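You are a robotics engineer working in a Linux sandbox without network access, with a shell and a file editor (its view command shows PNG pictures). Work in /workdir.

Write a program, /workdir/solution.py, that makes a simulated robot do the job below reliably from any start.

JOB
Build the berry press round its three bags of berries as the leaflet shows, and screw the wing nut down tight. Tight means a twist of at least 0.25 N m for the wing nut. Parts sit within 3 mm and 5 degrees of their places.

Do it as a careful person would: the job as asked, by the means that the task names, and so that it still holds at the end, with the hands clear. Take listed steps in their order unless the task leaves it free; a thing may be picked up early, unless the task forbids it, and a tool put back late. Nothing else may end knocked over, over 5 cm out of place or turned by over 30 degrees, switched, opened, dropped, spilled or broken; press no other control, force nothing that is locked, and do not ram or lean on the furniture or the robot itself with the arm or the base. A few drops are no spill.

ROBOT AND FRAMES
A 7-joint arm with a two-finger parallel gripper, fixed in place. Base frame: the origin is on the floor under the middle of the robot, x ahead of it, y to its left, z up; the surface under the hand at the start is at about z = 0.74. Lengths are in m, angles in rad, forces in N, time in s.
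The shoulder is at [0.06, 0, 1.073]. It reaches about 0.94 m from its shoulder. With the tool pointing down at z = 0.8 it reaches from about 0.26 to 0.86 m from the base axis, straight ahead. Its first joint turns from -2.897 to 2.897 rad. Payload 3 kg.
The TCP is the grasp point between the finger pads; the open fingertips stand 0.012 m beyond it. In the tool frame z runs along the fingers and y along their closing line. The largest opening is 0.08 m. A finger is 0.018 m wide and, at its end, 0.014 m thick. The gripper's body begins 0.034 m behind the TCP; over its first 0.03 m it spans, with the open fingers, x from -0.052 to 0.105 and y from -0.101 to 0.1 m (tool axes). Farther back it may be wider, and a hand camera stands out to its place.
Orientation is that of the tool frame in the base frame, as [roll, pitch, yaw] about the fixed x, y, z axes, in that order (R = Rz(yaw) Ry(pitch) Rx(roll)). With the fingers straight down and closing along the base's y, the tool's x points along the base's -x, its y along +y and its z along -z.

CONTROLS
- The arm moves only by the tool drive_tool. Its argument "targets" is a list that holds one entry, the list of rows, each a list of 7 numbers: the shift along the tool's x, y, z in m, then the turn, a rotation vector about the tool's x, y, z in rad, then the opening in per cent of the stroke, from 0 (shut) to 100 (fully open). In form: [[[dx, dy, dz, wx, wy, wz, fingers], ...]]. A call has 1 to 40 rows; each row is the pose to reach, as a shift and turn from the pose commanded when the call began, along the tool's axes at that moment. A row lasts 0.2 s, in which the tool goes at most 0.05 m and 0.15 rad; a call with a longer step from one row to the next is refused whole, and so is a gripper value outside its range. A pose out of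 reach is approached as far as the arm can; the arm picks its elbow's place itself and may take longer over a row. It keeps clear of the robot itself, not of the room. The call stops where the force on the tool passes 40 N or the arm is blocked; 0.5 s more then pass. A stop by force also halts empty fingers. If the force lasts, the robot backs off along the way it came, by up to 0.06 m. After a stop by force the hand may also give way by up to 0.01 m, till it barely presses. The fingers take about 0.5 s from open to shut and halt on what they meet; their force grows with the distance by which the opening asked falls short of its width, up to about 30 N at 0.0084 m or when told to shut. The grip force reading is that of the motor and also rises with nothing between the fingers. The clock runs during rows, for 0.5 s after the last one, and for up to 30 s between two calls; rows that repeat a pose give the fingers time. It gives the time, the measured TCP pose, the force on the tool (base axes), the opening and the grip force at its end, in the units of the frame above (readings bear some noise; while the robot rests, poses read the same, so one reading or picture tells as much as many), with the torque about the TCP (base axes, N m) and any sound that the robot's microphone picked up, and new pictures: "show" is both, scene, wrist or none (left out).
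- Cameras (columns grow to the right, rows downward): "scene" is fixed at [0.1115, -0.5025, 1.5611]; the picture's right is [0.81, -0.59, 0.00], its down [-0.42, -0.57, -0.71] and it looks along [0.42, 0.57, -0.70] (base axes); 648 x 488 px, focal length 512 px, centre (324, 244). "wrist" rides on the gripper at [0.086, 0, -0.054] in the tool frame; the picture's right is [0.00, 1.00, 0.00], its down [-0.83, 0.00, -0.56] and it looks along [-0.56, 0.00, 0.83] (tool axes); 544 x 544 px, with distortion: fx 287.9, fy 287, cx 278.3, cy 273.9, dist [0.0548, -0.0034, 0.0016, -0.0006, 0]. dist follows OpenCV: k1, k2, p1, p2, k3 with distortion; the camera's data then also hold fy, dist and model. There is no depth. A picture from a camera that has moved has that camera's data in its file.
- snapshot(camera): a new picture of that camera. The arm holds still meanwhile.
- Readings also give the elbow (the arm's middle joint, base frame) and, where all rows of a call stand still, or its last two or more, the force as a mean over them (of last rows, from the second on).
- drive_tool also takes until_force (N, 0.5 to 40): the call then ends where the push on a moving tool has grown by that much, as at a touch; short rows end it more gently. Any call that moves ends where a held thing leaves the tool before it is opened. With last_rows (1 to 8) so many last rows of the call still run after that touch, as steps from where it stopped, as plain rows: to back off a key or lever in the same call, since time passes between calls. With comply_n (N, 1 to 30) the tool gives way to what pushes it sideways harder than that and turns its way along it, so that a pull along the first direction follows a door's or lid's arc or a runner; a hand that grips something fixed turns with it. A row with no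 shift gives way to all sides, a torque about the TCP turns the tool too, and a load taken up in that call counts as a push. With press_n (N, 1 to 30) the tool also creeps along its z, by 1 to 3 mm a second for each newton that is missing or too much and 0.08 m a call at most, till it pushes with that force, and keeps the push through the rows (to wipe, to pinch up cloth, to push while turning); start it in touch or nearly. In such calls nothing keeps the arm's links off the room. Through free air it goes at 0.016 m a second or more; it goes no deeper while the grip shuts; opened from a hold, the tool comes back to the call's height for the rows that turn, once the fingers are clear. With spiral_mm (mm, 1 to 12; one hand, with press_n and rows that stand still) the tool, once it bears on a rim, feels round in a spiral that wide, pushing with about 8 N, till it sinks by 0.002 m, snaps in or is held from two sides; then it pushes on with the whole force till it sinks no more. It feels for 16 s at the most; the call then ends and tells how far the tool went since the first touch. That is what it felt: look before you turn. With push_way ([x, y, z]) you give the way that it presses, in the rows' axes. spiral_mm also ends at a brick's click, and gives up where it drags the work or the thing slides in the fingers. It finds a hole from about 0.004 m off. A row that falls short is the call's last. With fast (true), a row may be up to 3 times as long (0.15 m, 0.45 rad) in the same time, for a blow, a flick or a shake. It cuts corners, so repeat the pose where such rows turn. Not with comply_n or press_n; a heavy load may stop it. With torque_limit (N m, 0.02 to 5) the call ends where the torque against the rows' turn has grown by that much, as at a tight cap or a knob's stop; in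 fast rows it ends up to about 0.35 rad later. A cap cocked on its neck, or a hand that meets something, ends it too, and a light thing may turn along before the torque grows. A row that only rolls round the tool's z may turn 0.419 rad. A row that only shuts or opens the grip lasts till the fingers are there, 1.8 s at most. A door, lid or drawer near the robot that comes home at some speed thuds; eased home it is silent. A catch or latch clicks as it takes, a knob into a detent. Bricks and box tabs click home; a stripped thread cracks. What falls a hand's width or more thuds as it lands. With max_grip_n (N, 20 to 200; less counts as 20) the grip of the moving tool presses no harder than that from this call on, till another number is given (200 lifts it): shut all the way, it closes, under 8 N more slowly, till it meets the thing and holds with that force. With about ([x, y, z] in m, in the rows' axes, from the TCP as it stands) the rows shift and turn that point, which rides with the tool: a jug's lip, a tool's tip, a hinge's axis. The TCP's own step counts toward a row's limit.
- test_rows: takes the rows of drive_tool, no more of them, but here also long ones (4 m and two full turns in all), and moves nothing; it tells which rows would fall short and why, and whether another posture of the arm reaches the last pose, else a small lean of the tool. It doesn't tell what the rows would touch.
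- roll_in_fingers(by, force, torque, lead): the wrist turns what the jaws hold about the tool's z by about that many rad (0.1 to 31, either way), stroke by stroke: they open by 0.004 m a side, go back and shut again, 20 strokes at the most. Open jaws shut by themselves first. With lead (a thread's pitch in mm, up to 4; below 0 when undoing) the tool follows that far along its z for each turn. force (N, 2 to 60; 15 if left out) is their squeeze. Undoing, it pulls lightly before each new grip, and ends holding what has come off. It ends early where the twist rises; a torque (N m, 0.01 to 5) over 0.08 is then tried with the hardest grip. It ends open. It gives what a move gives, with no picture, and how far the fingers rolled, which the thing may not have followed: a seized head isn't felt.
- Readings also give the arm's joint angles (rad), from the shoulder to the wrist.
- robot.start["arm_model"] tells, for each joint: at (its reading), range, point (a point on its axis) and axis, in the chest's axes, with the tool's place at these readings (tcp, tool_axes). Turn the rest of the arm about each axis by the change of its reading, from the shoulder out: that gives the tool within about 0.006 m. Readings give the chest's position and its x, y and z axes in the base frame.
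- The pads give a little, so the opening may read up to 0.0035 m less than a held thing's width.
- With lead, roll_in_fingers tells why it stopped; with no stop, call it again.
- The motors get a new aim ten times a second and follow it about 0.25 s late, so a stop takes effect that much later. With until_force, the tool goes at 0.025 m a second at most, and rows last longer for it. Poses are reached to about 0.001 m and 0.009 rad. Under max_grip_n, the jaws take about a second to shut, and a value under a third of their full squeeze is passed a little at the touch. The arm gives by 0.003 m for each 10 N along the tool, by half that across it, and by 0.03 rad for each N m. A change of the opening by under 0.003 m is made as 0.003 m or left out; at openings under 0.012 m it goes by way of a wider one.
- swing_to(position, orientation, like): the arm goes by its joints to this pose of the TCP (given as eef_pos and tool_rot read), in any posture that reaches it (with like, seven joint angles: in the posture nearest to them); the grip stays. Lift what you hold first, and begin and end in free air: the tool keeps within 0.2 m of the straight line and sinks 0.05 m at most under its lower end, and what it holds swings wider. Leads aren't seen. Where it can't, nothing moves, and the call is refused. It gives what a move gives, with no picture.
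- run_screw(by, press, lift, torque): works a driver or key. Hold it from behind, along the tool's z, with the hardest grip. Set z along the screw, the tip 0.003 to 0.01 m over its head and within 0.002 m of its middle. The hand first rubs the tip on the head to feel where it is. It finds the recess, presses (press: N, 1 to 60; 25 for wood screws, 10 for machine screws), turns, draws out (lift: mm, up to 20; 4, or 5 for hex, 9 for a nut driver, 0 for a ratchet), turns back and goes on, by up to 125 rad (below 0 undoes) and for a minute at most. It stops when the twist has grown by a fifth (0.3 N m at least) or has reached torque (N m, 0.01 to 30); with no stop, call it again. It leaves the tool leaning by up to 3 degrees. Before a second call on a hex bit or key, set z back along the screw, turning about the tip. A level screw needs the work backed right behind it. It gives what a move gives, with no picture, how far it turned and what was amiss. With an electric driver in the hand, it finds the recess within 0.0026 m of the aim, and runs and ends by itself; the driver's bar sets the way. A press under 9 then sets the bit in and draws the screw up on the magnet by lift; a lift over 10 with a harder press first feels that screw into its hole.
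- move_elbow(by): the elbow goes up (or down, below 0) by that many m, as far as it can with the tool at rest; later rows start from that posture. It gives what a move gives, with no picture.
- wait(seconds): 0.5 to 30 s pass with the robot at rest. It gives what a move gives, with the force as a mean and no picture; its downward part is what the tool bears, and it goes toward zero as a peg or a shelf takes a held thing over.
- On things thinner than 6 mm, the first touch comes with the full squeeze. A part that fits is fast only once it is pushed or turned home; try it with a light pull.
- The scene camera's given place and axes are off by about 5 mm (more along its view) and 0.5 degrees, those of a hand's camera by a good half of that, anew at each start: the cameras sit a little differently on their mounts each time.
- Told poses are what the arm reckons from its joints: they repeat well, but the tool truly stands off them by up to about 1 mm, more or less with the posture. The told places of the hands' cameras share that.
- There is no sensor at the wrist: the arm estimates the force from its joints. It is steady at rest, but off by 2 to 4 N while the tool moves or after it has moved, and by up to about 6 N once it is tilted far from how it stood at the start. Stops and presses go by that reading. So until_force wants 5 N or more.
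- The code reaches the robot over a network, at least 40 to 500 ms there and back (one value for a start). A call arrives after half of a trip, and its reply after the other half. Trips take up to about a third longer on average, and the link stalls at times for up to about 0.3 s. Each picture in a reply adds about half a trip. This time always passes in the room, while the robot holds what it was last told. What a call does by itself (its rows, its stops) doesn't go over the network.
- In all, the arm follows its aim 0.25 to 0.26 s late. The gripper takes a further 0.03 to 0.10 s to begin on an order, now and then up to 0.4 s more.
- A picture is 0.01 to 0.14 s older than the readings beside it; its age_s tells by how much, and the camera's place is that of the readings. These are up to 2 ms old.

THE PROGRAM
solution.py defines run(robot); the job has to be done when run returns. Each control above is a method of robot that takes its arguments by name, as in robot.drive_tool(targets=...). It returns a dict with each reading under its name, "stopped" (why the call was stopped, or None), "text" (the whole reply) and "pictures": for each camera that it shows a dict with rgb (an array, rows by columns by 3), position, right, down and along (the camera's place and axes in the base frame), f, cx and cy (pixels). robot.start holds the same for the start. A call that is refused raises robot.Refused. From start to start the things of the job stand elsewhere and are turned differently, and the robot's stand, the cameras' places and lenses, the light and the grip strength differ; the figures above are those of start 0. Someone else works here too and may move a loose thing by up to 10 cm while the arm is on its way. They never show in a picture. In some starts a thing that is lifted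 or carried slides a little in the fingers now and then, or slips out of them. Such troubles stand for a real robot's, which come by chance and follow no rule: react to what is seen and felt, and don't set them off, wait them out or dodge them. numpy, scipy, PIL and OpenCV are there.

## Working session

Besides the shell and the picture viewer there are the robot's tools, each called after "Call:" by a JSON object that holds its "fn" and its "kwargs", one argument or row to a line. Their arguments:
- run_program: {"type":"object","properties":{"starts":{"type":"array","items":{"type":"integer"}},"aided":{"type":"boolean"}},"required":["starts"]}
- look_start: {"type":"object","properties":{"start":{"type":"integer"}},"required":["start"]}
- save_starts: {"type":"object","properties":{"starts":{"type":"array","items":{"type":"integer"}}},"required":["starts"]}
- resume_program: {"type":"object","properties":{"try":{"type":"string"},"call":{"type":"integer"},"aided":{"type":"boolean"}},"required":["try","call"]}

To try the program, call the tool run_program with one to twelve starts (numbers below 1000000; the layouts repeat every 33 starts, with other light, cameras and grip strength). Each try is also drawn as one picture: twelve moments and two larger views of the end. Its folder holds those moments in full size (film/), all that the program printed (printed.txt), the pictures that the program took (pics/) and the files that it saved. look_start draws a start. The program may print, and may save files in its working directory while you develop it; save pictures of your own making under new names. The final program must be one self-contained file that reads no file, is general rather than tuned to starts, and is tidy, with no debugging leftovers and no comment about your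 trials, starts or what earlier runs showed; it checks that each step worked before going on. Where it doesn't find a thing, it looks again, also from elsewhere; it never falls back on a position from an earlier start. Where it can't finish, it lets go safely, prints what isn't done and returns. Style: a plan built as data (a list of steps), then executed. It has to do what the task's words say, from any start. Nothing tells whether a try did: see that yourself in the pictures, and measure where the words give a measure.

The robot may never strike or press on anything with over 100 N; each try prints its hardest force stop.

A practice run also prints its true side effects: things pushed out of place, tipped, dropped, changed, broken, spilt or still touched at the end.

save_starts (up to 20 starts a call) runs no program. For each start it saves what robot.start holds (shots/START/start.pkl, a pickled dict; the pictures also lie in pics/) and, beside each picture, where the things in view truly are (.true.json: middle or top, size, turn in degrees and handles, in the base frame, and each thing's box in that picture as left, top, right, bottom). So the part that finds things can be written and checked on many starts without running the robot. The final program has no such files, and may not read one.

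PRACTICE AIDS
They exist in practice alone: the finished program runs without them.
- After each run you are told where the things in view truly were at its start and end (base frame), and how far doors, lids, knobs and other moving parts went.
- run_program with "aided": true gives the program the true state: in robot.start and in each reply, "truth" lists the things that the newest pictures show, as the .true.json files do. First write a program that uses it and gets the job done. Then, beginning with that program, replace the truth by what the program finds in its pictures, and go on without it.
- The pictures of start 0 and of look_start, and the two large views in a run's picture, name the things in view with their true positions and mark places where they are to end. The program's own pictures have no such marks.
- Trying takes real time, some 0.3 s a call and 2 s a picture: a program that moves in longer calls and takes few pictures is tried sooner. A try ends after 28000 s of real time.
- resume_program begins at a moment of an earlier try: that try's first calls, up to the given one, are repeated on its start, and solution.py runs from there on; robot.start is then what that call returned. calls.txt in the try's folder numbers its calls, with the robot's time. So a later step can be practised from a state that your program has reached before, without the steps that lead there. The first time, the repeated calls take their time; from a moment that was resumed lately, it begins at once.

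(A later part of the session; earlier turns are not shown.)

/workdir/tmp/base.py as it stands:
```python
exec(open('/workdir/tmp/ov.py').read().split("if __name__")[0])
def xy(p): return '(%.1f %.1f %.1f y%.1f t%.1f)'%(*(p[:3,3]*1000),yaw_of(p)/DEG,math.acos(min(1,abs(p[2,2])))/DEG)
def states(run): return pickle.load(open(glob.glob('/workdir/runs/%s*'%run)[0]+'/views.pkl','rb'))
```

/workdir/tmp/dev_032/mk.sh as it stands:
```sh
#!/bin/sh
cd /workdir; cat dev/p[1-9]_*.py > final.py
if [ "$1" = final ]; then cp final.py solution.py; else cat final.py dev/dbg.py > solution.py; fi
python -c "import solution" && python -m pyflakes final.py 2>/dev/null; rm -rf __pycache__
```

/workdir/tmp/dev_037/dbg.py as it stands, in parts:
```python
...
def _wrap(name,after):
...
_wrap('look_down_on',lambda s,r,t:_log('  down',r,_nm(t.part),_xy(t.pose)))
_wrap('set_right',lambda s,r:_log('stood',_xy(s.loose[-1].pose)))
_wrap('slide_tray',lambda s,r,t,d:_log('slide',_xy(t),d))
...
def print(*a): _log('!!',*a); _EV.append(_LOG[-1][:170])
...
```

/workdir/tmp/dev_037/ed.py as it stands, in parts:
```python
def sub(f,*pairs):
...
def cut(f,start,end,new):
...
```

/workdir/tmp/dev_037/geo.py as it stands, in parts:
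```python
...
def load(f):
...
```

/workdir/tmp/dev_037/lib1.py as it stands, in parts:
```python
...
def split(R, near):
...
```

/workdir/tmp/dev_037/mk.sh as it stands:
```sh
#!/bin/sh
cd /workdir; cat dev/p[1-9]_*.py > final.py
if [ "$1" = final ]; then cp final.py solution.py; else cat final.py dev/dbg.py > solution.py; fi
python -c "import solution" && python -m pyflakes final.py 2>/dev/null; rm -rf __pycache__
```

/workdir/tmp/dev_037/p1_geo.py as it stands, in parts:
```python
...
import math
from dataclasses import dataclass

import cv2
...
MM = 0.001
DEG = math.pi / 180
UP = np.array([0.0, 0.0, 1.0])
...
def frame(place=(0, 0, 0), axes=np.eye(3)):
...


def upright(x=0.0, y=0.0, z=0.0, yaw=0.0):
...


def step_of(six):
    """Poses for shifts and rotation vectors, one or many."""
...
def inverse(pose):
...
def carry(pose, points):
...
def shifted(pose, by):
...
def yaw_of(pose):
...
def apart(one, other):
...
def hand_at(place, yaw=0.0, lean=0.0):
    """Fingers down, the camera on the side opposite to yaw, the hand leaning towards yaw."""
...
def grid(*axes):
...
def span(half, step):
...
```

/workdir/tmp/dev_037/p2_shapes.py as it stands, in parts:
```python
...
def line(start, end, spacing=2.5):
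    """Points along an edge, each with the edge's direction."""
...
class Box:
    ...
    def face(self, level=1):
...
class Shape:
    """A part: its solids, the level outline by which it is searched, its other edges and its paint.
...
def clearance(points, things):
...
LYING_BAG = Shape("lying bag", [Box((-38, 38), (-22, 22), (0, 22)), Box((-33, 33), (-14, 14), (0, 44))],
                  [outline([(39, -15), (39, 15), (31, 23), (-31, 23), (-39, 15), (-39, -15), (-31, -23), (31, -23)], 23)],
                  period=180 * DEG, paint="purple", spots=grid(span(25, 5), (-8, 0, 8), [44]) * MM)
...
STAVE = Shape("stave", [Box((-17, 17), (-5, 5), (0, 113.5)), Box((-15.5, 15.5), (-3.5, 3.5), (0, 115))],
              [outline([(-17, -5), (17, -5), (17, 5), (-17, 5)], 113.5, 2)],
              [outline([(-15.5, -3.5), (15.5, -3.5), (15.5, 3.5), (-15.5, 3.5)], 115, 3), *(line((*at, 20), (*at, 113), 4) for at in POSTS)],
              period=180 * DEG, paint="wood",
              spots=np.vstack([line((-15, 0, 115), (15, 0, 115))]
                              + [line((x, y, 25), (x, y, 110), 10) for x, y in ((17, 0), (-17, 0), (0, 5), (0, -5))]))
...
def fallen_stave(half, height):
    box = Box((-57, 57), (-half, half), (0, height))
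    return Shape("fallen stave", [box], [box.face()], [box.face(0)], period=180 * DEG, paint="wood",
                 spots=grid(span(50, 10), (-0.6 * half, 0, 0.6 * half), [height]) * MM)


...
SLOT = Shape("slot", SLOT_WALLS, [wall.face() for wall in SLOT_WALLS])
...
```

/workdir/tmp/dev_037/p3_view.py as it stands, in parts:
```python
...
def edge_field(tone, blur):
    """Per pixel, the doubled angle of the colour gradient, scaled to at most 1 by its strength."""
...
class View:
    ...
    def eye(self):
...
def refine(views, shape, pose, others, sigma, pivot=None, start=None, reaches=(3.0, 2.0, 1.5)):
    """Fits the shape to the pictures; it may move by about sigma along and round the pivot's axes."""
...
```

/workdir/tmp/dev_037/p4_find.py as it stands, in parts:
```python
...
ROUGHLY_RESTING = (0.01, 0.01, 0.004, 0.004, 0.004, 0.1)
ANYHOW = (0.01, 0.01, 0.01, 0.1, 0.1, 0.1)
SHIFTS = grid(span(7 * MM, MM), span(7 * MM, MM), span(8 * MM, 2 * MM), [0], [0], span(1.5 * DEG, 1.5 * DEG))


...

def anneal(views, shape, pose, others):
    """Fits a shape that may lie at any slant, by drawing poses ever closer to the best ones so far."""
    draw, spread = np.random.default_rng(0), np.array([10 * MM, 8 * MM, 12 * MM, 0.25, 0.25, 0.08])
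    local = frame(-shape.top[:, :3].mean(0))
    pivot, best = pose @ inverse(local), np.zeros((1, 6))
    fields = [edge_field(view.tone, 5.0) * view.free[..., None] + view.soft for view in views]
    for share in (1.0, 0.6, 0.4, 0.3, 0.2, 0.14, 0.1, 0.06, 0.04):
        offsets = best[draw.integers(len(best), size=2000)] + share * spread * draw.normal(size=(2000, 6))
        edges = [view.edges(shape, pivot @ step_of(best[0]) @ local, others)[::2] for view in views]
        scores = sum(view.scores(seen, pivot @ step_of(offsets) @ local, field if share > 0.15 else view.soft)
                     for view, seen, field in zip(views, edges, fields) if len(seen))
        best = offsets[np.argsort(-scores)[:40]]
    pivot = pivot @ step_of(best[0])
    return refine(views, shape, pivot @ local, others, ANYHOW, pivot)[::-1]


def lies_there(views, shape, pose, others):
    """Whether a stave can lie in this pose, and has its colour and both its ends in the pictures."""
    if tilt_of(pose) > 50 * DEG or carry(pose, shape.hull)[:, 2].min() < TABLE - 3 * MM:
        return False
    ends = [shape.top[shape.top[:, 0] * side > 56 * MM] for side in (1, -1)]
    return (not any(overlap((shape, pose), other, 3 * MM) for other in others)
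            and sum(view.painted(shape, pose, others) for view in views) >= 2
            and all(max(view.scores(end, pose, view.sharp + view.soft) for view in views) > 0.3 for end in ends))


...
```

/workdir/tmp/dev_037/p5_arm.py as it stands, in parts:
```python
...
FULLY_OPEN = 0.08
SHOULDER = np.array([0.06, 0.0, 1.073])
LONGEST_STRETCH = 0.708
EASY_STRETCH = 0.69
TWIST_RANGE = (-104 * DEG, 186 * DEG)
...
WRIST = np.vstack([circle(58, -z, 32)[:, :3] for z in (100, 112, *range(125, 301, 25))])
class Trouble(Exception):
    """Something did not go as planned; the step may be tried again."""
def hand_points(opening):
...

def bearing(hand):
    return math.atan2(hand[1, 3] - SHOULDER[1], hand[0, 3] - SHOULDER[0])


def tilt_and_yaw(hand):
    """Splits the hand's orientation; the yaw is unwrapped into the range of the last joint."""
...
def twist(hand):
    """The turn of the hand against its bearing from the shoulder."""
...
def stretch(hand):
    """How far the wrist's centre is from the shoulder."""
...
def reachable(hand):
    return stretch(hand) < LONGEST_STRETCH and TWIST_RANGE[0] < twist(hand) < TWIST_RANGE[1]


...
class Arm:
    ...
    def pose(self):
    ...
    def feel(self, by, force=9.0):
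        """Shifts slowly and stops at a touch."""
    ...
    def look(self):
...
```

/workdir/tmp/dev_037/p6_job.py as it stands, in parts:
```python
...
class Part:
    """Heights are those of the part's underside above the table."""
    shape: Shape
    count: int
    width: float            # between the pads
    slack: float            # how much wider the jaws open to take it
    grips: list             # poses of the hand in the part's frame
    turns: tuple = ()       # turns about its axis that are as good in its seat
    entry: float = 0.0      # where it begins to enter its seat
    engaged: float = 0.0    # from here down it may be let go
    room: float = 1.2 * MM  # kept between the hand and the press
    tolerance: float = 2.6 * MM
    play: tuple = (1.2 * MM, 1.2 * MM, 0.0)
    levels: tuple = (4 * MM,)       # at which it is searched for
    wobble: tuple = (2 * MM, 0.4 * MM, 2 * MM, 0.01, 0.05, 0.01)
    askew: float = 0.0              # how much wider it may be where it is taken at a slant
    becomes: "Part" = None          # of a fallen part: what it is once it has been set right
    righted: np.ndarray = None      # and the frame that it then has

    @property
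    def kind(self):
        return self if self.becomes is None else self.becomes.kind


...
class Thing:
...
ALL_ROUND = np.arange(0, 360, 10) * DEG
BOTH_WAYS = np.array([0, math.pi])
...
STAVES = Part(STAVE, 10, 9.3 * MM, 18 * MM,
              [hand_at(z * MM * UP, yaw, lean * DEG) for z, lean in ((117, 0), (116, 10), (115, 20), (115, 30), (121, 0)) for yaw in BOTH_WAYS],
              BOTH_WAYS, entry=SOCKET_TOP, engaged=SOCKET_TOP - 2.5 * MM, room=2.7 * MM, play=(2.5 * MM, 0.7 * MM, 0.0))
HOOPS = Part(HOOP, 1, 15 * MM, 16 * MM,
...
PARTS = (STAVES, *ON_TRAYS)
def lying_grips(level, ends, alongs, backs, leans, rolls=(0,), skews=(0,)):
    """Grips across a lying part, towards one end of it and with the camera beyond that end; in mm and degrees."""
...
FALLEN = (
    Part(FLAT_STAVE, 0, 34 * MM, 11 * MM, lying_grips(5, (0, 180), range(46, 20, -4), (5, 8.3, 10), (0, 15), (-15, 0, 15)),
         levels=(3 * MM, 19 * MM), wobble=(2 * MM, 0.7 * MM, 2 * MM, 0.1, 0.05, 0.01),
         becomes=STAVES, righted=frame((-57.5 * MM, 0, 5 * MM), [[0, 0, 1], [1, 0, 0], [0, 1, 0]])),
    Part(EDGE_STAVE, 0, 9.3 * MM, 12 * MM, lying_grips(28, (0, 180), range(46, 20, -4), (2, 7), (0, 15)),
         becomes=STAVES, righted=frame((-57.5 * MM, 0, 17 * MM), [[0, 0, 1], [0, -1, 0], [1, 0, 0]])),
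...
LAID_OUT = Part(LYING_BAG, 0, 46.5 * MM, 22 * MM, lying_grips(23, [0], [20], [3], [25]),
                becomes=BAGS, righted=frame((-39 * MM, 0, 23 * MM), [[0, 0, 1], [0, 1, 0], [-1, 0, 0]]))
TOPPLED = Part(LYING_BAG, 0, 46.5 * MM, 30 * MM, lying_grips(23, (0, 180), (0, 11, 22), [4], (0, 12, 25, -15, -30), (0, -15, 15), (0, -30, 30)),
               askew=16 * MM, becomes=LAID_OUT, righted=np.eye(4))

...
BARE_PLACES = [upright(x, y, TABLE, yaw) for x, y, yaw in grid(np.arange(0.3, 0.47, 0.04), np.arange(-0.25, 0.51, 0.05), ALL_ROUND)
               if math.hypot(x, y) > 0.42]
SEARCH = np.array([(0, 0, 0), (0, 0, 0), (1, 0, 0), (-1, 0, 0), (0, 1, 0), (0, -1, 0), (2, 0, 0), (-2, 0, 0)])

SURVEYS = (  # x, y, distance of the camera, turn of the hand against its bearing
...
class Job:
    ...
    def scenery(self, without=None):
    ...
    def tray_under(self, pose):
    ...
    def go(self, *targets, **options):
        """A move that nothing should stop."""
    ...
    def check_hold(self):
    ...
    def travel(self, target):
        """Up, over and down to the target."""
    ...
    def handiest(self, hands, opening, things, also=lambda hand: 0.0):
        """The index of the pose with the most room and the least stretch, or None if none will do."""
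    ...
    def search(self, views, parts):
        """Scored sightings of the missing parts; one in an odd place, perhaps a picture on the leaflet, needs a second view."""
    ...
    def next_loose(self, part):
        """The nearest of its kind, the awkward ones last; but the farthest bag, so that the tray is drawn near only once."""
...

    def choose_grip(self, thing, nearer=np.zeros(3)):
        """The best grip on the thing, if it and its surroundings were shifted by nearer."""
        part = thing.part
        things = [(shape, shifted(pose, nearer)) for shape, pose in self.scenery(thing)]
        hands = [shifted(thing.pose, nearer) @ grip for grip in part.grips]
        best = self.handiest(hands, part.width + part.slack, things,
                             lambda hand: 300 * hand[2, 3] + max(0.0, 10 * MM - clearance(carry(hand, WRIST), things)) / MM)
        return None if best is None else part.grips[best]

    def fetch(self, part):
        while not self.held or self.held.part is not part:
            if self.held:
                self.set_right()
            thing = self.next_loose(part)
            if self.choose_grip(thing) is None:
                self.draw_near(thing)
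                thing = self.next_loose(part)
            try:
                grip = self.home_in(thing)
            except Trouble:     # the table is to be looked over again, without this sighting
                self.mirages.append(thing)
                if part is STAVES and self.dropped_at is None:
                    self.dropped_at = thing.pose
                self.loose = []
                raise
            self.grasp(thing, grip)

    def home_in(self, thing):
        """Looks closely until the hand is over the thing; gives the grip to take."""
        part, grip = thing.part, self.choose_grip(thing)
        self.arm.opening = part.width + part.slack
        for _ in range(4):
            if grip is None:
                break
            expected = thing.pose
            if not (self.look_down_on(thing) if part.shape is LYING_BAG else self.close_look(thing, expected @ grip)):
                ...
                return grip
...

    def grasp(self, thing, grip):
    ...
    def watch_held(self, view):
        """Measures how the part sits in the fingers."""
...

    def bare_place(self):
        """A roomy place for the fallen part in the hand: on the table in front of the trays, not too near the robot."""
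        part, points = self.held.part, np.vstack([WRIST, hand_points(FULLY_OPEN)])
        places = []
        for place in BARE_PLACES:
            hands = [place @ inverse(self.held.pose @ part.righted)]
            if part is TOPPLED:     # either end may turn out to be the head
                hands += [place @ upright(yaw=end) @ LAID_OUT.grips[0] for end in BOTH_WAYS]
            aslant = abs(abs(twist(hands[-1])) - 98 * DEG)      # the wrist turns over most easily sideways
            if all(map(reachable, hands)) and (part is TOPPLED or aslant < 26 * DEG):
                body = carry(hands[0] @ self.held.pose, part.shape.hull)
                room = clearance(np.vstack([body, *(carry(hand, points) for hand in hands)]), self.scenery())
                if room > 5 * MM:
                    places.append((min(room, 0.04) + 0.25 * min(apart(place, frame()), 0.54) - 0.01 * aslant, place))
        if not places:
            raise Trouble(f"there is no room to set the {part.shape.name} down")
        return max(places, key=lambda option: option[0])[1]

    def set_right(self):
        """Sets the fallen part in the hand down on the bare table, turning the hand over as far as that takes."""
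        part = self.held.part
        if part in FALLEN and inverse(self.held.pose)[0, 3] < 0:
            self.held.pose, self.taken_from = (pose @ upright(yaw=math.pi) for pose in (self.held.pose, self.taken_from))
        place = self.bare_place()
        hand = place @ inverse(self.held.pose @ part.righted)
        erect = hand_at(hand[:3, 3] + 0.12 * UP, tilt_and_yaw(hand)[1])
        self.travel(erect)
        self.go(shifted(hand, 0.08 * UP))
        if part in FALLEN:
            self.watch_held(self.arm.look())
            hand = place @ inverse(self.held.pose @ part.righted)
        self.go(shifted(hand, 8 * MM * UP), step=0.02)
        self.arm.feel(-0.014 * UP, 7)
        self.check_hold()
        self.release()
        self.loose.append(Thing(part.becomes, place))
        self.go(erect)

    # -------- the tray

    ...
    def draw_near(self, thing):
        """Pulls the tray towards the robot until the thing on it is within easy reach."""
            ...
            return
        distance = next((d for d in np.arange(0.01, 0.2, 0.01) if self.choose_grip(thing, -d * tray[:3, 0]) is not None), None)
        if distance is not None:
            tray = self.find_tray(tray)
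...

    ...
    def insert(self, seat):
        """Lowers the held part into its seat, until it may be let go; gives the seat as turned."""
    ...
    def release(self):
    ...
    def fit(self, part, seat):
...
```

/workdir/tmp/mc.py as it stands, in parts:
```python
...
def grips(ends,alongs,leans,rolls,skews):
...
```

```bash
cd /workdir && python - <<'E'
import sys; sys.path.insert(0,'dev')
from ed import *
sub('p2_shapes.py',('''    box = Box((-57, 57), (-half, half), (0, height))
    return Shape("fallen stave", [box], [box.face()], [box.face(0)], period=180 * DEG, paint="wood",
''','''    """The ends are sampled densely, since they alone fix the stave along its length."""
    top, bottom = ([line((-57, y, z), (57, y, z), 3) for y in (-half, half)]
                   + [line((x, -0.8 * half, z), (x, 0.8 * half, z), half / count) for x in (-57, 57)] for z, count in ((height, 9), (0, 4)))
    return Shape("fallen stave", [Box((-57, 57), (-half, half), (0, height))], top, bottom, period=180 * DEG, paint="wood",
'''))
cut('p4_find.py','def anneal(','def lies_there(','''def anneal(views, shape, pose, others):
    """Fits a stave that may lie at any slant, by drawing poses ever closer to the best ones so far; it seldom lies rolled."""
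    draw, spread = np.random.default_rng(0), np.array([10 * MM, 8 * MM, 12 * MM, 0.25, 0.25, 0.08])
    local = frame(-shape.top[:, :3].mean(0))
    pivot, best = pose @ inverse(local), np.zeros((1, 6))
    fields = [edge_field(view.tone, 5.0) * view.free[..., None] + view.soft for view in views]
    for share in (1.0, 0.6, 0.4, 0.3, 0.2, 0.14, 0.1, 0.06, 0.04):
        offsets = best[draw.integers(len(best), size=2000)] + share * spread * draw.normal(size=(2000, 6))
        edges = [view.edges(shape, pivot @ step_of(best[0]) @ local, others)[::2] for view in views]
        scores = sum(view.scores(seen, pivot @ step_of(offsets) @ local, field if share > 0.15 else view.soft)
                     for view, seen, field in zip(views, edges, fields) if len(seen))
        best = offsets[np.argsort(-scores)[:40]]
    fits = []
    for start in (pivot, pivot @ step_of(best[0])):
        level = start @ step_of([0, 0, 0, -math.atan2(start[2, 1], start[2, 2]), 0, 0])
        fits += [refine(views, shape, at @ local, others, sigma, at)[::-1] for at, sigma in ((start, ANYHOW), (level, UNROLLED))]
    return max(fits, key=lambda fit: fit[0] - 0.25 * abs(fit[1][2, 1]))


''')
sub('p4_find.py',('ANYHOW = (0.01, 0.01, 0.01, 0.1, 0.1, 0.1)\n','ANYHOW = (0.01, 0.01, 0.01, 0.1, 0.1, 0.1)\nUNROLLED = (0.01, 0.01, 0.01, 1e-5, 0.1, 0.1)\n'))
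E
cat dev/ed.py; dev/mk.sh; export OMP_NUM_THREADS=1 OPENBLAS_NUM_THREADS=1; python tmp/l2.py - nf
```

```text
def sub(f,*pairs):
    f='/workdir/dev/'+f; s=open(f).read()
    for a,b in pairs:
        assert s.count(a)==1,(f,a,s.count(a)); s=s.replace(a,b)
    open(f,'w').write(s)
def cut(f,start,end,new):
    f='/workdir/dev/'+f; s=open(f).read(); assert s.count(start)==1,(start,s.count(start)); a=s.index(start); b=s.index(end,a+1) if end else len(s)
    open(f,'w').write(s[:a]+new+s[b:])
030_start31 259 27s F(543 482 770 y45 p-17 r-0) 0.89 F(646 571 760 y-70 p-7 r0) 0.82
030_start31 271 26s F(543 482 770 y45 p-17 r-0) 0.89 F(646 570 760 y-70 p-6 r0) 0.80
030_start31 323 25s F(646 571 761 y-70 p-6 r0) 0.82
030_start31 347 25s F(646 570 760 y-70 p-6 r-0) 0.82
031_start31 261 30s F(615 545 774 y-57 p-1 r0) 0.87
036_start31 259 29s E(510 444 778 y-4 p-0 r0) 0.88 F(638 589 764 y-37 p-6 r-0) 0.81
037_start122 225 29s F(663 459 755 y28 p0 r0) 0.94
037_start119 253 29s E(423 616 784 y-5 p-8 r-0) 0.78
037_start119 324 29s E(423 616 783 y-5 p-8 r-0) 0.78
037_start119 352 26s E(423 615 784 y-5 p-8 r0) 0.78
037_start119 470 27s E(423 615 784 y-5 p-8 r-0) 0.80
032_start102 225 29s 
032_start105 150 28s 
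032_start108 240 30s 
032_start110 119 26s 
037_start119 538 E(423 616 784 y-5 p-7 r8) -> E(423 616 785 y-5 p-7 r0) 0.78
037_start119 542 E(452 613 782 y-5 p-7 r1) -> E(423 616 785 y-5 p-8 r-0) 0.88
037_start119 546 E(423 616 785 y-5 p-8 r3) -> E(424 615 786 y-5 p-7 r-0) 0.80
037_start119 550 E(452 613 780 y-5 p-13 r13) -> E(423 615 785 y-5 p-8 r-0) 0.88
030_start31 281 F(543 482 771 y45 p-17 r1) -> F(543 483 771 y45 p-19 r0) 0.92
030_start31 357 F(646 570 761 y-70 p-7 r3) -> F(646 569 761 y-70 p-6 r0) 0.85
031_start31 271 F(528 433 770 y18 p-11 r-20) -> F(527 430 768 y18 p-11 r0) 0.76
031_start31 306 F(615 546 774 y-57 p-0 r0) -> F(615 546 774 y-57 p-1 r0) 0.91
036_start31 269 E(510 444 779 y-4 p0 r0) -> E(511 444 780 y-4 p0 r0) 0.87
036_start31 306 F(638 589 763 y-37 p-6 r10) -> F(637 590 762 y-37 p-7 r12) 0.90
037_start122 295 F(663 459 755 y28 p0 r-2) -> F(661 458 756 y28 p-0 r0) 0.93
```

```bash
cd /workdir && python - <<'E'
import sys; sys.path.insert(0,'dev')
from ed import *
sub('p4_find.py',('key=lambda fit: fit[0] - 0.25 * abs(fit[1][2, 1]))','key=lambda fit: fit[0] - 0.2 * abs(fit[1][2, 1]) + 0.1 * lies_there(views, shape, fit[1], others))'))
E
dev/mk.sh; export OMP_NUM_THREADS=1 OPENBLAS_NUM_THREADS=1; python tmp/l2.py - nf; python -c "
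import cv2,numpy as np
a=cv2.imread('tmp/n_031_start31_271.png'); b=cv2.imread('tmp/n_036_start31_306.png')
cv2.imwrite('tmp/o.png',np.vstack([a[60:400],b[60:400]]))"
```

```text
030_start31 259 30s F(543 482 770 y45 p-17 r-0) 0.89 F(646 571 760 y-70 p-7 r0) 0.82
030_start31 271 30s F(543 482 770 y45 p-17 r-0) 0.89 F(646 570 760 y-70 p-6 r0) 0.80
030_start31 323 31s F(646 571 761 y-70 p-6 r0) 0.82
030_start31 347 30s F(646 570 760 y-70 p-6 r-0) 0.82
031_start31 261 29s F(615 545 774 y-57 p-1 r0) 0.87 F(528 433 770 y18 p-11 r-13) 0.84
036_start31 259 31s E(510 444 778 y-4 p-0 r0) 0.88 F(638 589 764 y-37 p-6 r-0) 0.81
037_start122 225 30s F(663 459 755 y28 p0 r0) 0.94
037_start119 253 29s E(423 616 784 y-5 p-8 r-0) 0.78
037_start119 324 28s E(423 616 783 y-5 p-8 r-0) 0.78
037_start119 352 28s E(423 615 784 y-5 p-8 r0) 0.78
037_start119 470 29s E(423 615 784 y-5 p-8 r-0) 0.80
032_start102 225 28s 
032_start105 150 28s 
032_start108 240 28s 
032_start110 119 26s 
037_start119 538 E(423 616 784 y-5 p-7 r8) -> E(423 616 785 y-5 p-7 r0) 0.78
037_start119 542 E(452 613 782 y-5 p-7 r1) -> E(423 616 785 y-5 p-8 r-0) 0.88
037_start119 546 E(423 616 785 y-5 p-8 r3) -> E(424 615 786 y-5 p-7 r-0) 0.80
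037_start119 550 E(452 613 780 y-5 p-13 r13) -> E(423 615 785 y-5 p-8 r-0) 0.88
030_start31 281 F(543 482 771 y45 p-17 r1) -> F(543 483 771 y45 p-19 r0) 0.92
030_start31 357 F(646 570 761 y-70 p-7 r3) -> F(646 569 761 y-70 p-6 r0) 0.85
031_start31 271 F(528 433 770 y18 p-11 r-20) -> F(529 434 770 y18 p-11 r-22) 0.76
031_start31 306 F(615 546 774 y-57 p-0 r0) -> F(615 546 774 y-57 p-1 r0) 0.91
036_start31 269 E(510 444 779 y-4 p0 r0) -> E(511 444 780 y-4 p0 r0) 0.87
036_start31 306 F(638 589 763 y-37 p-6 r10) -> F(637 590 762 y-37 p-7 r12) 0.90
037_start122 295 F(663 459 755 y28 p0 r-2) -> F(661 458 756 y28 p-0 r0) 0.93
```

View /workdir/tmp/o.png

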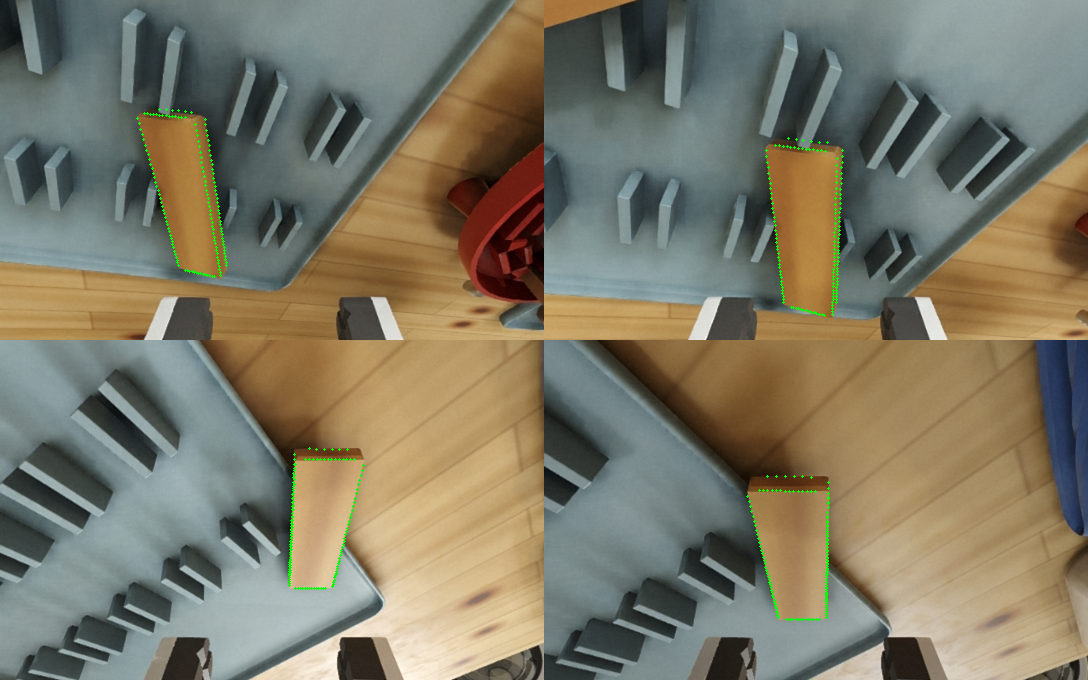

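```bash
cd /workdir && python - <<'E'
exec(open('/workdir/tmp/base.py').read())
import re
rows=[]
for f in glob.glob('runs/03[2-7]_*/all.txt'):
    for l in open(f):
        m=re.search(r'-> \[([^\]]*)\] rpy\[([^\]]*)\].* J\[([^\]]*)\]',l)
        if not m: continue
        p,r,J=(np.array(eval(g)) for g in m.groups())
        H=frame(p/1000,Rotation.from_euler('xyz',r*DEG+[math.pi,0,math.pi]).as_matrix())
        rows.append((stretch(H),J[3],J[2],f[5:17],l.split()[0],p,'SHORT' in l))
rows.sort(key=lambda r:r[0])
for r in rows[:14]+rows[20:200:20]: print('%.3f J4 %.2f J3 %.2f'%r[:3],*r[3:])
E
```

```text
0.183 J4 3.03 J3 -0.86 037_start113 368 [284.1 225.4 937.4] False
0.185 J4 3.03 J3 -0.96 034_start107 97 [331.4 136.4 919.4] True
0.215 J4 3.01 J3 0.90 037_start113 376 [322.8 245.2 895.1] False
0.220 J4 3.00 J3 0.04 034_start107 122 [328.7 124.4 909. ] False
0.220 J4 2.85 J3 -0.32 037_start113 370 [323.  247.  863.7] True
0.222 J4 3.00 J3 1.52 034_start107 107 [356.8 148.4 836.4] False
0.227 J4 2.99 J3 1.84 034_start107 101 [356.9 148.8 815.7] False
0.231 J4 2.97 J3 1.86 034_start107 109 [356.  147.7 804.7] False
0.232 J4 2.96 J3 1.87 034_start107 108 [356.8 148.3 804.5] False
0.236 J4 2.95 J3 1.98 034_start107 112 [356.  147.7 790.9] False
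0.239 J4 2.90 J3 -0.67 034_start107 99 [ 331.1  135.8 1039.5] False
0.248 J4 2.92 J3 2.14 034_start107 111 [356.3 147.8 765.2] False
0.248 J4 2.92 J3 2.14 034_start107 110 [356.5 147.7 765.1] False
0.251 J4 2.92 J3 0.32 037_start113 377 [ 322.5  245.7 1040. ] False
0.258 J4 2.90 J3 -0.17 034_start107 121 [369.4 142.3 920.5] False
0.294 J4 2.79 J3 -0.31 032_start102 421 [ 415.7 -137.8  868.1] False
0.320 J4 2.70 J3 0.22 032_start105 382 [465.4  42.5 870.5] False
0.331 J4 2.67 J3 -0.25 032_start111 286 [ 452.6 -144.   870.9] False
0.334 J4 2.66 J3 0.54 037_start116 103 [438.8 176.4 914. ] False
0.339 J4 2.59 J3 0.16 032_start111 51 [517.8  80.2 845.1] False
0.341 J4 2.62 J3 -0.17 032_start112 274 [466.4 -87.3 770.9] False
0.344 J4 2.62 J3 -0.58 037_start124 339 [ 444.8 -198.2  868.4] False
0.349 J4 2.61 J3 0.49 037_start116 129 [450.  135.1 985.6] False
```

```bash
cd /workdir && python - <<'E'
import sys; sys.path.insert(0,'dev')
from ed import *
sub('p5_arm.py',('LONGEST_STRETCH = 0.708\n','SHORTEST_STRETCH, LONGEST_STRETCH = 0.26, 0.708\n'),
 ('return stretch(hand) < LONGEST_STRETCH and','return SHORTEST_STRETCH < stretch(hand) < LONGEST_STRETCH and'))
sub('p6_job.py',
('''    becomes: "Part" = None          # of a fallen part: what it is once it has been set right
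    righted: np.ndarray = None      # and the frame that it then has
''','''    becomes: "Part" = None          # of a fallen part: what it is once it has been set down
    righted: tuple = (0.0,) * 6     # and the shift and turn to the frame that it then has
'''))
E
grep -n "righted" dev/p6_job.py dev/dbg.py
```

```text
dev/p6_job.py:21:    righted: tuple = (0.0,) * 6     # and the shift and turn to the frame that it then has
dev/p6_job.py:74:         becomes=STAVES, righted=frame((-57.5 * MM, 0, 5 * MM), [[0, 0, 1], [1, 0, 0], [0, 1, 0]])),
dev/p6_job.py:76:         becomes=STAVES, righted=frame((-57.5 * MM, 0, 17 * MM), [[0, 0, 1], [0, -1, 0], [1, 0, 0]])),
dev/p6_job.py:80:                becomes=BAGS, righted=frame((-39 * MM, 0, 23 * MM), [[0, 0, 1], [0, 1, 0], [-1, 0, 0]]))
dev/p6_job.py:82:               askew=16 * MM, becomes=LAID_OUT, righted=np.eye(4))
dev/p6_job.py:404:        return view.scores(BAG.top, bag @ LAID_OUT.righted @ step_of(RING_SHIFTS), view.sharp).max()
dev/p6_job.py:497:            hands = [place @ inverse(self.held.pose @ part.righted)]
dev/p6_job.py:516:        hand = place @ inverse(self.held.pose @ part.righted)
dev/p6_job.py:522:            hand = place @ inverse(self.held.pose @ part.righted)
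```

```bash
cd /workdir && python - <<'E'
import sys; sys.path.insert(0,'dev')
from ed import *
sub('p1_geo.py',('from dataclasses import dataclass\n','from dataclasses import dataclass, field\n'))
sub('p6_job.py',
('''    righted: tuple = (0.0,) * 6     # and the shift and turn to the frame that it then has
''','''    righted: np.ndarray = field(default_factory=frame)      # and the frame that it then has
'''),
('''lying_grips(23, (0, 180), (0, 11, 22), [4], (0, 12, 25, -15, -30), (0, -15, 15), (0, -30, 30)),
               askew=16 * MM, becomes=LAID_OUT, righted=np.eye(4))''','''lying_grips(23, (0, 180), (0, 7, 14, 21), [4], (0, 15, -15, -30), (0, -15, 15), (0, -30, 30)),
               askew=16 * MM, becomes=LAID_OUT)'''),
('''               if math.hypot(x, y) > 0.42]
''','''               if math.hypot(x, y) > 0.42]
FAR_SIDE = [upright(x, y, 4 * MM, yaw) for x, y, yaw in grid((0.08, 0.12), span(0.1, 0.025), ALL_ROUND)]       # of a tray
'''),
('self.set_right()','self.set_down()'),
)
cut('p6_job.py','    def choose_grip(','    def home_in(','''    def in_the_way(self, thing, hand):
        """The standing staves that keep the hand from a toppled bag."""
        staves = [t for t in self.loose if t.part is STAVES and thing.part is TOPPLED]
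        return [t for t in staves if clearance(carry(hand, WHOLE_HAND), [(STAVE, t.pose)]) < 8 * MM]

    def choose_grip(self, thing, nearer=np.zeros(3)):
        """The best grip on the thing, if it and its surroundings were shifted by nearer; staves make way for a toppled bag."""
        part = thing.part
        things = [(SLOT if shape is STAVE and part is TOPPLED else shape, shifted(pose, nearer)) for shape, pose in self.scenery(thing)]

        def preference(hand):
            return (300 * hand[2, 3] + max(0.0, 10 * MM - clearance(carry(hand, WRIST), things)) / MM
                    + 3 * len(self.in_the_way(thing, shifted(hand, -nearer))))

        best = self.handiest([shifted(thing.pose, nearer) @ grip for grip in part.grips], part.width + part.slack, things, preference)
        return None if best is None else part.grips[best]

    def fetch(self, part):
        """Takes a part of this kind; what has fallen is set right first, and what is in the way is set aside."""
        while not self.held or self.held.part is not part:
            if self.held:
                self.set_down()
            thing = self.next_loose(part)
            if self.choose_grip(thing) is None:
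                self.draw_near(thing)
                thing = self.next_loose(part)
            try:
                grip = self.home_in(thing)
                for thing in self.in_the_way(thing, thing.pose @ grip)[:1]:
                    grip = self.home_in(thing)
            except Trouble:     # the table is to be looked over again, without this sighting
                self.mirages.append(thing)
                if part is STAVES and self.dropped_at is None:
                    self.dropped_at = thing.pose
                self.loose = []
                raise
            self.grasp(thing, grip)

''')
cut('p6_job.py','    def bare_place(','    # -------- the tray','''    def bare_place(self):
        """A roomy place for the part in the hand: the table before the trays, or a tray's far side for a stave that was in the way."""
        part, places = self.held.part, []
        for place in [tray @ spot for tray in self.trays for spot in FAR_SIDE] if part is STAVES else BARE_PLACES:
            hands = [place @ inverse(self.held.pose @ part.righted)]
            if part is TOPPLED:     # either end may turn out to be the head
                hands += [place @ upright(yaw=end) @ LAID_OUT.grips[0] for end in BOTH_WAYS]
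            aslant = abs(abs(twist(hands[-1])) - 98 * DEG)      # the wrist turns over most easily sideways
            if aslant < 36 * DEG and all(reachable(hand) and 0.29 < stretch(hand) < EASY_STRETCH for hand in hands):
                body = carry(hands[0] @ self.held.pose, part.shape.hull)
                room = clearance(np.vstack([body, *(carry(hand, WHOLE_HAND) for hand in hands)]), self.scenery())
                if room > 5 * MM:
                    places.append((min(room, 0.04) + 0.25 * min(apart(place, frame()), 0.54) - 0.02 * aslant, place))
        if not places:
            raise Trouble(f"there is no room to set the {part.shape.name} down")
        return max(places, key=lambda option: option[0])[1]

    def set_down(self):
        """Sets the part in the hand down in the open; for a fallen one the hand turns over as far as it takes to right it."""
        part = self.held.part
        if part in FALLEN and inverse(self.held.pose)[0, 3] < 0:
            self.held.pose, self.taken_from = (pose @ upright(yaw=math.pi) for pose in (self.held.pose, self.taken_from))
        place = self.bare_place()
        hand = place @ inverse(self.held.pose @ part.righted)
        erect = hand_at(hand[:3, 3] + 0.12 * UP, tilt_and_yaw(hand)[1])
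        self.travel(erect)
        self.go(shifted(hand, 0.08 * UP))
        if part.kind is STAVES:
            self.watch_held(self.arm.look())
            hand = place @ inverse(self.held.pose @ part.righted)
        self.go(shifted(hand, 8 * MM * UP), step=0.02)
        self.arm.feel(-0.014 * UP, 7)
        self.check_hold()
        self.release()
        self.loose.append(Thing(part.becomes or part, place))
        self.go(erect)

''')
sub('p6_job.py',('''        distance = next((d for d in np.arange(0.01, 0.2, 0.01) if self.choose_grip(thing, -d * tray[:3, 0]) is not None), None)
''','''        pulls = np.arange(0.01, tray[0, 3] - 0.42, 0.01)        # any farther, and it would overhang the table
        distance = next((pull for pull in pulls if self.choose_grip(thing, -pull * tray[:3, 0]) is not None), None)
'''))
sub('p5_arm.py',('''def bearing(hand):''','''WHOLE_HAND = np.vstack([WRIST, hand_points(FULLY_OPEN)])


def bearing(hand):'''))
sub('dbg.py',("_wrap('set_right'","_wrap('set_down'"))
E
grep -n "field" dev/p[1-6]*.py | head -20; dev/mk.sh; grep -h " slide " runs/0{27,32,37}*/log.txt | awk '{print $4,$5,$NF}' | sort -k3 -n | head -12
```

```text
dev/p1_geo.py:8:from dataclasses import dataclass, field
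dev/p3_view.py:21:def edge_field(tone, blur):
dev/p3_view.py:30:    """What edge_field shows across an edge that runs this way."""
dev/p3_view.py:53:        self.sharp, self.soft = (edge_field(self.tone, blur) * self.free[..., None] for blur in (0.9, 2.2))
dev/p3_view.py:100:    def scores(self, edges, poses, field):
dev/p3_view.py:102:        return (sample(field, uv) * doubled(way)).sum(-1).sum(-1) / max(len(edges), 1)
dev/p4_find.py:18:    field = edge_field(sample(view.tone, uv), 1.0) * (sample(view.free, uv) > 0.99)[..., None]
dev/p4_find.py:27:        maps.append(sum(cv2.filter2D(field[..., k], -1, kernel[..., k], borderType=cv2.BORDER_CONSTANT) for k in (0, 1)))
dev/p4_find.py:113:    fields = [edge_field(view.tone, 5.0) * view.free[..., None] + view.soft for view in views]
dev/p4_find.py:117:        scores = sum(view.scores(seen, pivot @ step_of(offsets) @ local, field if share > 0.15 else view.soft)
dev/p4_find.py:118:                     for view, seen, field in zip(views, edges, fields) if len(seen))
dev/p6_job.py:21:    righted: np.ndarray = field(default_factory=frame)      # and the frame that it then has
(477.4 461.0 -0.195
(584.4 450.8 -0.11499999999999999
(571.6 566.1 -0.08499999999999999
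(587.8 553.1 -0.08499999999999999
(588.7 558.4 -0.08499999999999999
(600.9 535.6 -0.08499999999999999
(647.9 491.8 -0.08499999999999999
(622.7 420.3 -0.07500000000000001
(584.7 527.8 -0.055
(593.8 512.1 -0.055
(604.6 504.5 -0.055
(495.3 554.8 -0.045
```

```bash
cd /workdir && python - <<'E'
import sys; sys.path.insert(0,'dev')
from ed import *
sub('p1_geo.py',('from dataclasses import dataclass, field\n','from dataclasses import dataclass\n'))
sub('p6_job.py',
('''    becomes: "Part" = None          # of a fallen part: what it is once it has been set down
    righted: np.ndarray = field(default_factory=frame)      # and the frame that it then has
''','''    becomes: "Part" = None          # of a fallen part: what it is once it has been set down
    righted: np.ndarray = None      # of a part that may be set down: the frame that it then has
'''),
('askew=16 * MM, becomes=LAID_OUT)','askew=16 * MM, becomes=LAID_OUT, righted=np.eye(4))'),
('room=2.7 * MM, play=(2.5 * MM, 0.7 * MM, 0.0))','room=2.7 * MM, play=(2.5 * MM, 0.7 * MM, 0.0), righted=np.eye(4))'))
E
dev/mk.sh; cat > tmp/mc2.py <<'E'
exec(open('/workdir/tmp/base.py').read())
import os,time
from multiprocessing import Pool
P={p.shape.name:p for p in PARTS}
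class A: aim=hand_at((0.5,0.3,1.0))
def one(a):
    k,d=a; rng=np.random.default_rng(k); t0=time.process_time()
    V=pickle.load(open(d+'/views.pkl','rb'))
    st=next((v for v in V if len(v['built'])==2 and not v['held']),None)
    j=Job.__new__(Job); j.arm=A; j.pan=st['pan']; j.trays=sorted(st['trays'],key=lambda t:t[1,3]); j.slots=[]; j.held=None
    j.built=[Thing(P[n],p) for n,p in st['built']]; j.loose=[Thing(P[n],p) for n,p in st['loose'] if n in P and n!='bag']
    tray=j.trays[1]
    while True:
        loc=upright(rng.uniform(0.05,0.14),rng.uniform(-0.11,0.11),4*MM,rng.choice([math.pi/2+rng.normal()*0.2,rng.uniform(0,math.pi)]))
        h=carry(loc,LYING_BAG.hull)
        if h[:,0].max()<0.166 and np.abs(h[:,1]).max()<0.139 and h[:,0].min()>0.029: break
    bag=Thing(TOPPLED,tray@loc); j.loose.append(bag)
    out='%s tray(%.0f %.0f) bag(%.0f %.0f y%.0f)'%(d[9:],*tray[:2,3]*1000,*loc[:2,3]*1000,yaw_of(loc)/DEG)
    if j.choose_grip(bag) is None:
        pull=next((p for p in np.arange(0.01,tray[0,3]-0.42,0.01) if j.choose_grip(bag,-p*tray[:3,0]) is not None),None)
        if pull is None: return out+' FAIL reach'
        out+=' pull %.0f'%(pull*1000+15)
        for t in j.loose:
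            if j.tray_under(t.pose) is tray: t.pose=shifted(t.pose,-(pull+0.015)*tray[:3,0])
        j.trays[1]=shifted(tray,-(pull+0.015)*tray[:3,0])
    def move(t,g):
        j.loose.remove(t); j.held=Thing(t.part,inverse(g)); pl=j.bare_place(); h=pl@inverse(j.held.pose@t.part.righted); j.held=None
        n=Thing(t.part.becomes or t.part,pl); j.loose.append(n); return n,'(%.0f %.0f tw%.0f)'%(*pl[:2,3]*1000,twist(h)/DEG)
    try:
        for _ in range(6):
            g=j.choose_grip(bag)
            if g is None: return out+' FAIL grip'
            w=j.in_the_way(bag,bag.pose@g)
            if not w: break
            gs=j.choose_grip(w[0])
            if gs is None: return out+' FAIL stave grip'
            j.slots.append(w[0].pose); n,s=move(w[0],gs); out+=' stave'+s
            if j.choose_grip(n) is None: out+='FAIL'
        else: return out+' FAIL loop'
        room=clearance(carry(bag.pose@g,hand_points(0.0765)),j.scenery(bag)); out+=' room %.0f'%(room*1000)
        b,s=move(bag,g); out+=' laid'+s
        b.pose=b.pose@upright(yaw=rng.choice(BOTH_WAYS)); g=j.choose_grip(b)
        if g is None: return out+' FAIL head grip'
        b,s=move(b,g); out+=' stood'+s
        if j.choose_grip(b) is None: return out+' FAIL top grip'
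    except Trouble as e: return out+' FAIL '+str(e)
    return out+' %.0fs'%(time.process_time()-t0)
if __name__=='__main__':
    D=[d for d in sorted(glob.glob('runs/032_*')+glob.glob('runs/037_*')+glob.glob('runs/027_*')) if '107' not in d and '113' not in d]
    with Pool(2) as Q:
        for r in Q.imap(one,list(enumerate(D,int(sys.argv[1])))): print(r,flush=True)
E
export OMP_NUM_THREADS=1 OPENBLAS_NUM_THREADS=1; time python tmp/mc2.py 0
```

```text
start21 tray(589 463) bag(107 -51 y97) room 13 laid(340 500 tw-61) stood(300 450 tw98) 5s
start22 tray(669 358) bag(96 99 y94) stave(754 -203 tw103) stave(754 262 tw112) stave(752 312 tw98) room 8 laid(300 500 tw68) stood(300 450 tw98) 5s
start23 tray(575 465) bag(74 -44 y85) stave(643 -122 tw101) room 8 laid(300 450 tw69) stood(300 450 tw98) 6s
start24 tray(511 553) bag(58 -58 y95) stave(658 -26 tw98) room 4 laid(340 300 tw-97) stood(420 250 tw95) 6s
start25 tray(550 516) bag(84 66 y157) room 11 laid(300 500 tw-97) stood(300 450 tw98) 5s
start26 tray(575 399) bag(122 68 y51) room 11 laid(300 500 tw-97) stood(300 450 tw98) 4s
start27 tray(640 408) bag(98 -34 y61) room 14 laid(300 500 tw54) stood(300 450 tw98) 4s
start28 tray(592 470) bag(106 87 y87) stave(718 -128 tw97) stave(725 388 tw98) stave(671 481 tw-100) stave(747 -280 tw98) room 9 laid(340 450 tw74) stood(300 450 tw98) 7s
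start29 tray(583 417) bag(85 -14 y19) room 13 laid(300 500 tw-95) stood(300 450 tw98) 5s
start30 tray(583 424) bag(89 -3 y106) stave(668 -180 tw94) room 7 laid(300 500 tw-75) stood(300 450 tw98) 7s
start31 tray(592 466) bag(62 42 y77) stave(635 -89 tw102) stave(709 409 tw-96) room 2 laid(340 450 tw123) stood(300 450 tw98) 7s
start32 tray(587 470) bag(62 -0 y104) stave(638 -120 tw99) room 1 laid(340 450 tw94) stood(300 450 tw98) 6s
start101 tray(535 521) bag(71 37 y75) stave(661 -99 tw100) room 2 laid(300 450 tw129) stood(300 450 tw98) 6s
start102 tray(493 554) bag(128 78 y101) FAIL stave grip
start103 tray(590 462) bag(125 -31 y72) room 6 laid(340 450 tw-102) stood(300 450 tw98) 4s
start104 tray(568 492) bag(112 69 y74) stave(709 -75 tw102) room 10 laid(300 500 tw72) stood(300 450 tw98) 5s
start105 tray(524 539) bag(101 -15 y102) room 8 laid(300 450 tw128) stood(300 450 tw98) 5s
start106 tray(577 466) bag(126 -75 y84) room 10 laid(300 450 tw69) stood(300 450 tw98) 4s
start108 tray(645 354) bag(86 48 y15) room 11 laid(300 500 tw-84) stood(300 450 tw98) 5s
start109 tray(624 423) bag(88 94 y95) stave(704 -219 tw102) stave(739 341 tw-100) room 11 laid(300 500 tw58) stood(300 450 tw98) 5s
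start110 tray(569 476) bag(75 -9 y106) stave(641 -118 tw-97) room 9 laid(300 500 tw138) stood(300 450 tw98) 7s
start111 tray(597 400) bag(120 23 y70) room 9 laid(340 500 tw-101) stood(300 450 tw98) 4s
start112 tray(602 455) bag(83 -66 y75) stave(640 -97 tw99) room 8 laid(340 500 tw100) stood(300 450 tw98) 7s
start114 tray(663 368) bag(112 31 y89) stave(764 -236 tw96) room 8 laid(300 500 tw67) stood(300 450 tw98) 4s
start115 tray(571 354) bag(80 -21 y77) stave(663 -238 tw-97) room 8 laid(340 500 tw-91) stood(300 450 tw98) 7s
start116 tray(558 504) bag(70 59 y88) stave(639 -101 tw99) room 2 laid(300 500 tw127) stood(300 450 tw98) 6s
start117 tray(577 444) bag(94 -58 y128) room 13 laid(300 450 tw130) stood(300 450 tw98) 6s
start118 tray(559 504) bag(113 -41 y101) room 6 laid(300 500 tw128) stood(300 450 tw98) 5s
start119 tray(555 512) bag(127 85 y87) stave(636 -73 tw104) stave(672 432 tw-97) room 7 laid(300 500 tw59) stood(300 450 tw98) 5s
start120 tray(588 456) bag(52 -23 y89) stave(644 -165 tw103) room 5 laid(340 500 tw-92) stood(300 450 tw98) 7s
start121 tray(671 360) bag(71 -16 y79) stave(755 -203 tw102) room 3 laid(300 500 tw-54) stood(300 450 tw98) 5s
start122 tray(575 467) bag(131 -95 y97) room 12 laid(300 450 tw-51) stood(300 450 tw98) 5s
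start123 tray(509 555) bag(91 -40 y94) stave(658 -26 tw98) room 14 laid(340 300 tw63) stood(460 300 tw103) 7s
start124 tray(548 517) bag(90 15 y46) room 15 laid(300 500 tw55) stood(300 450 tw98) 4s
real	1m31.566s
user	3m1.360s
sys	0m0.071s
```

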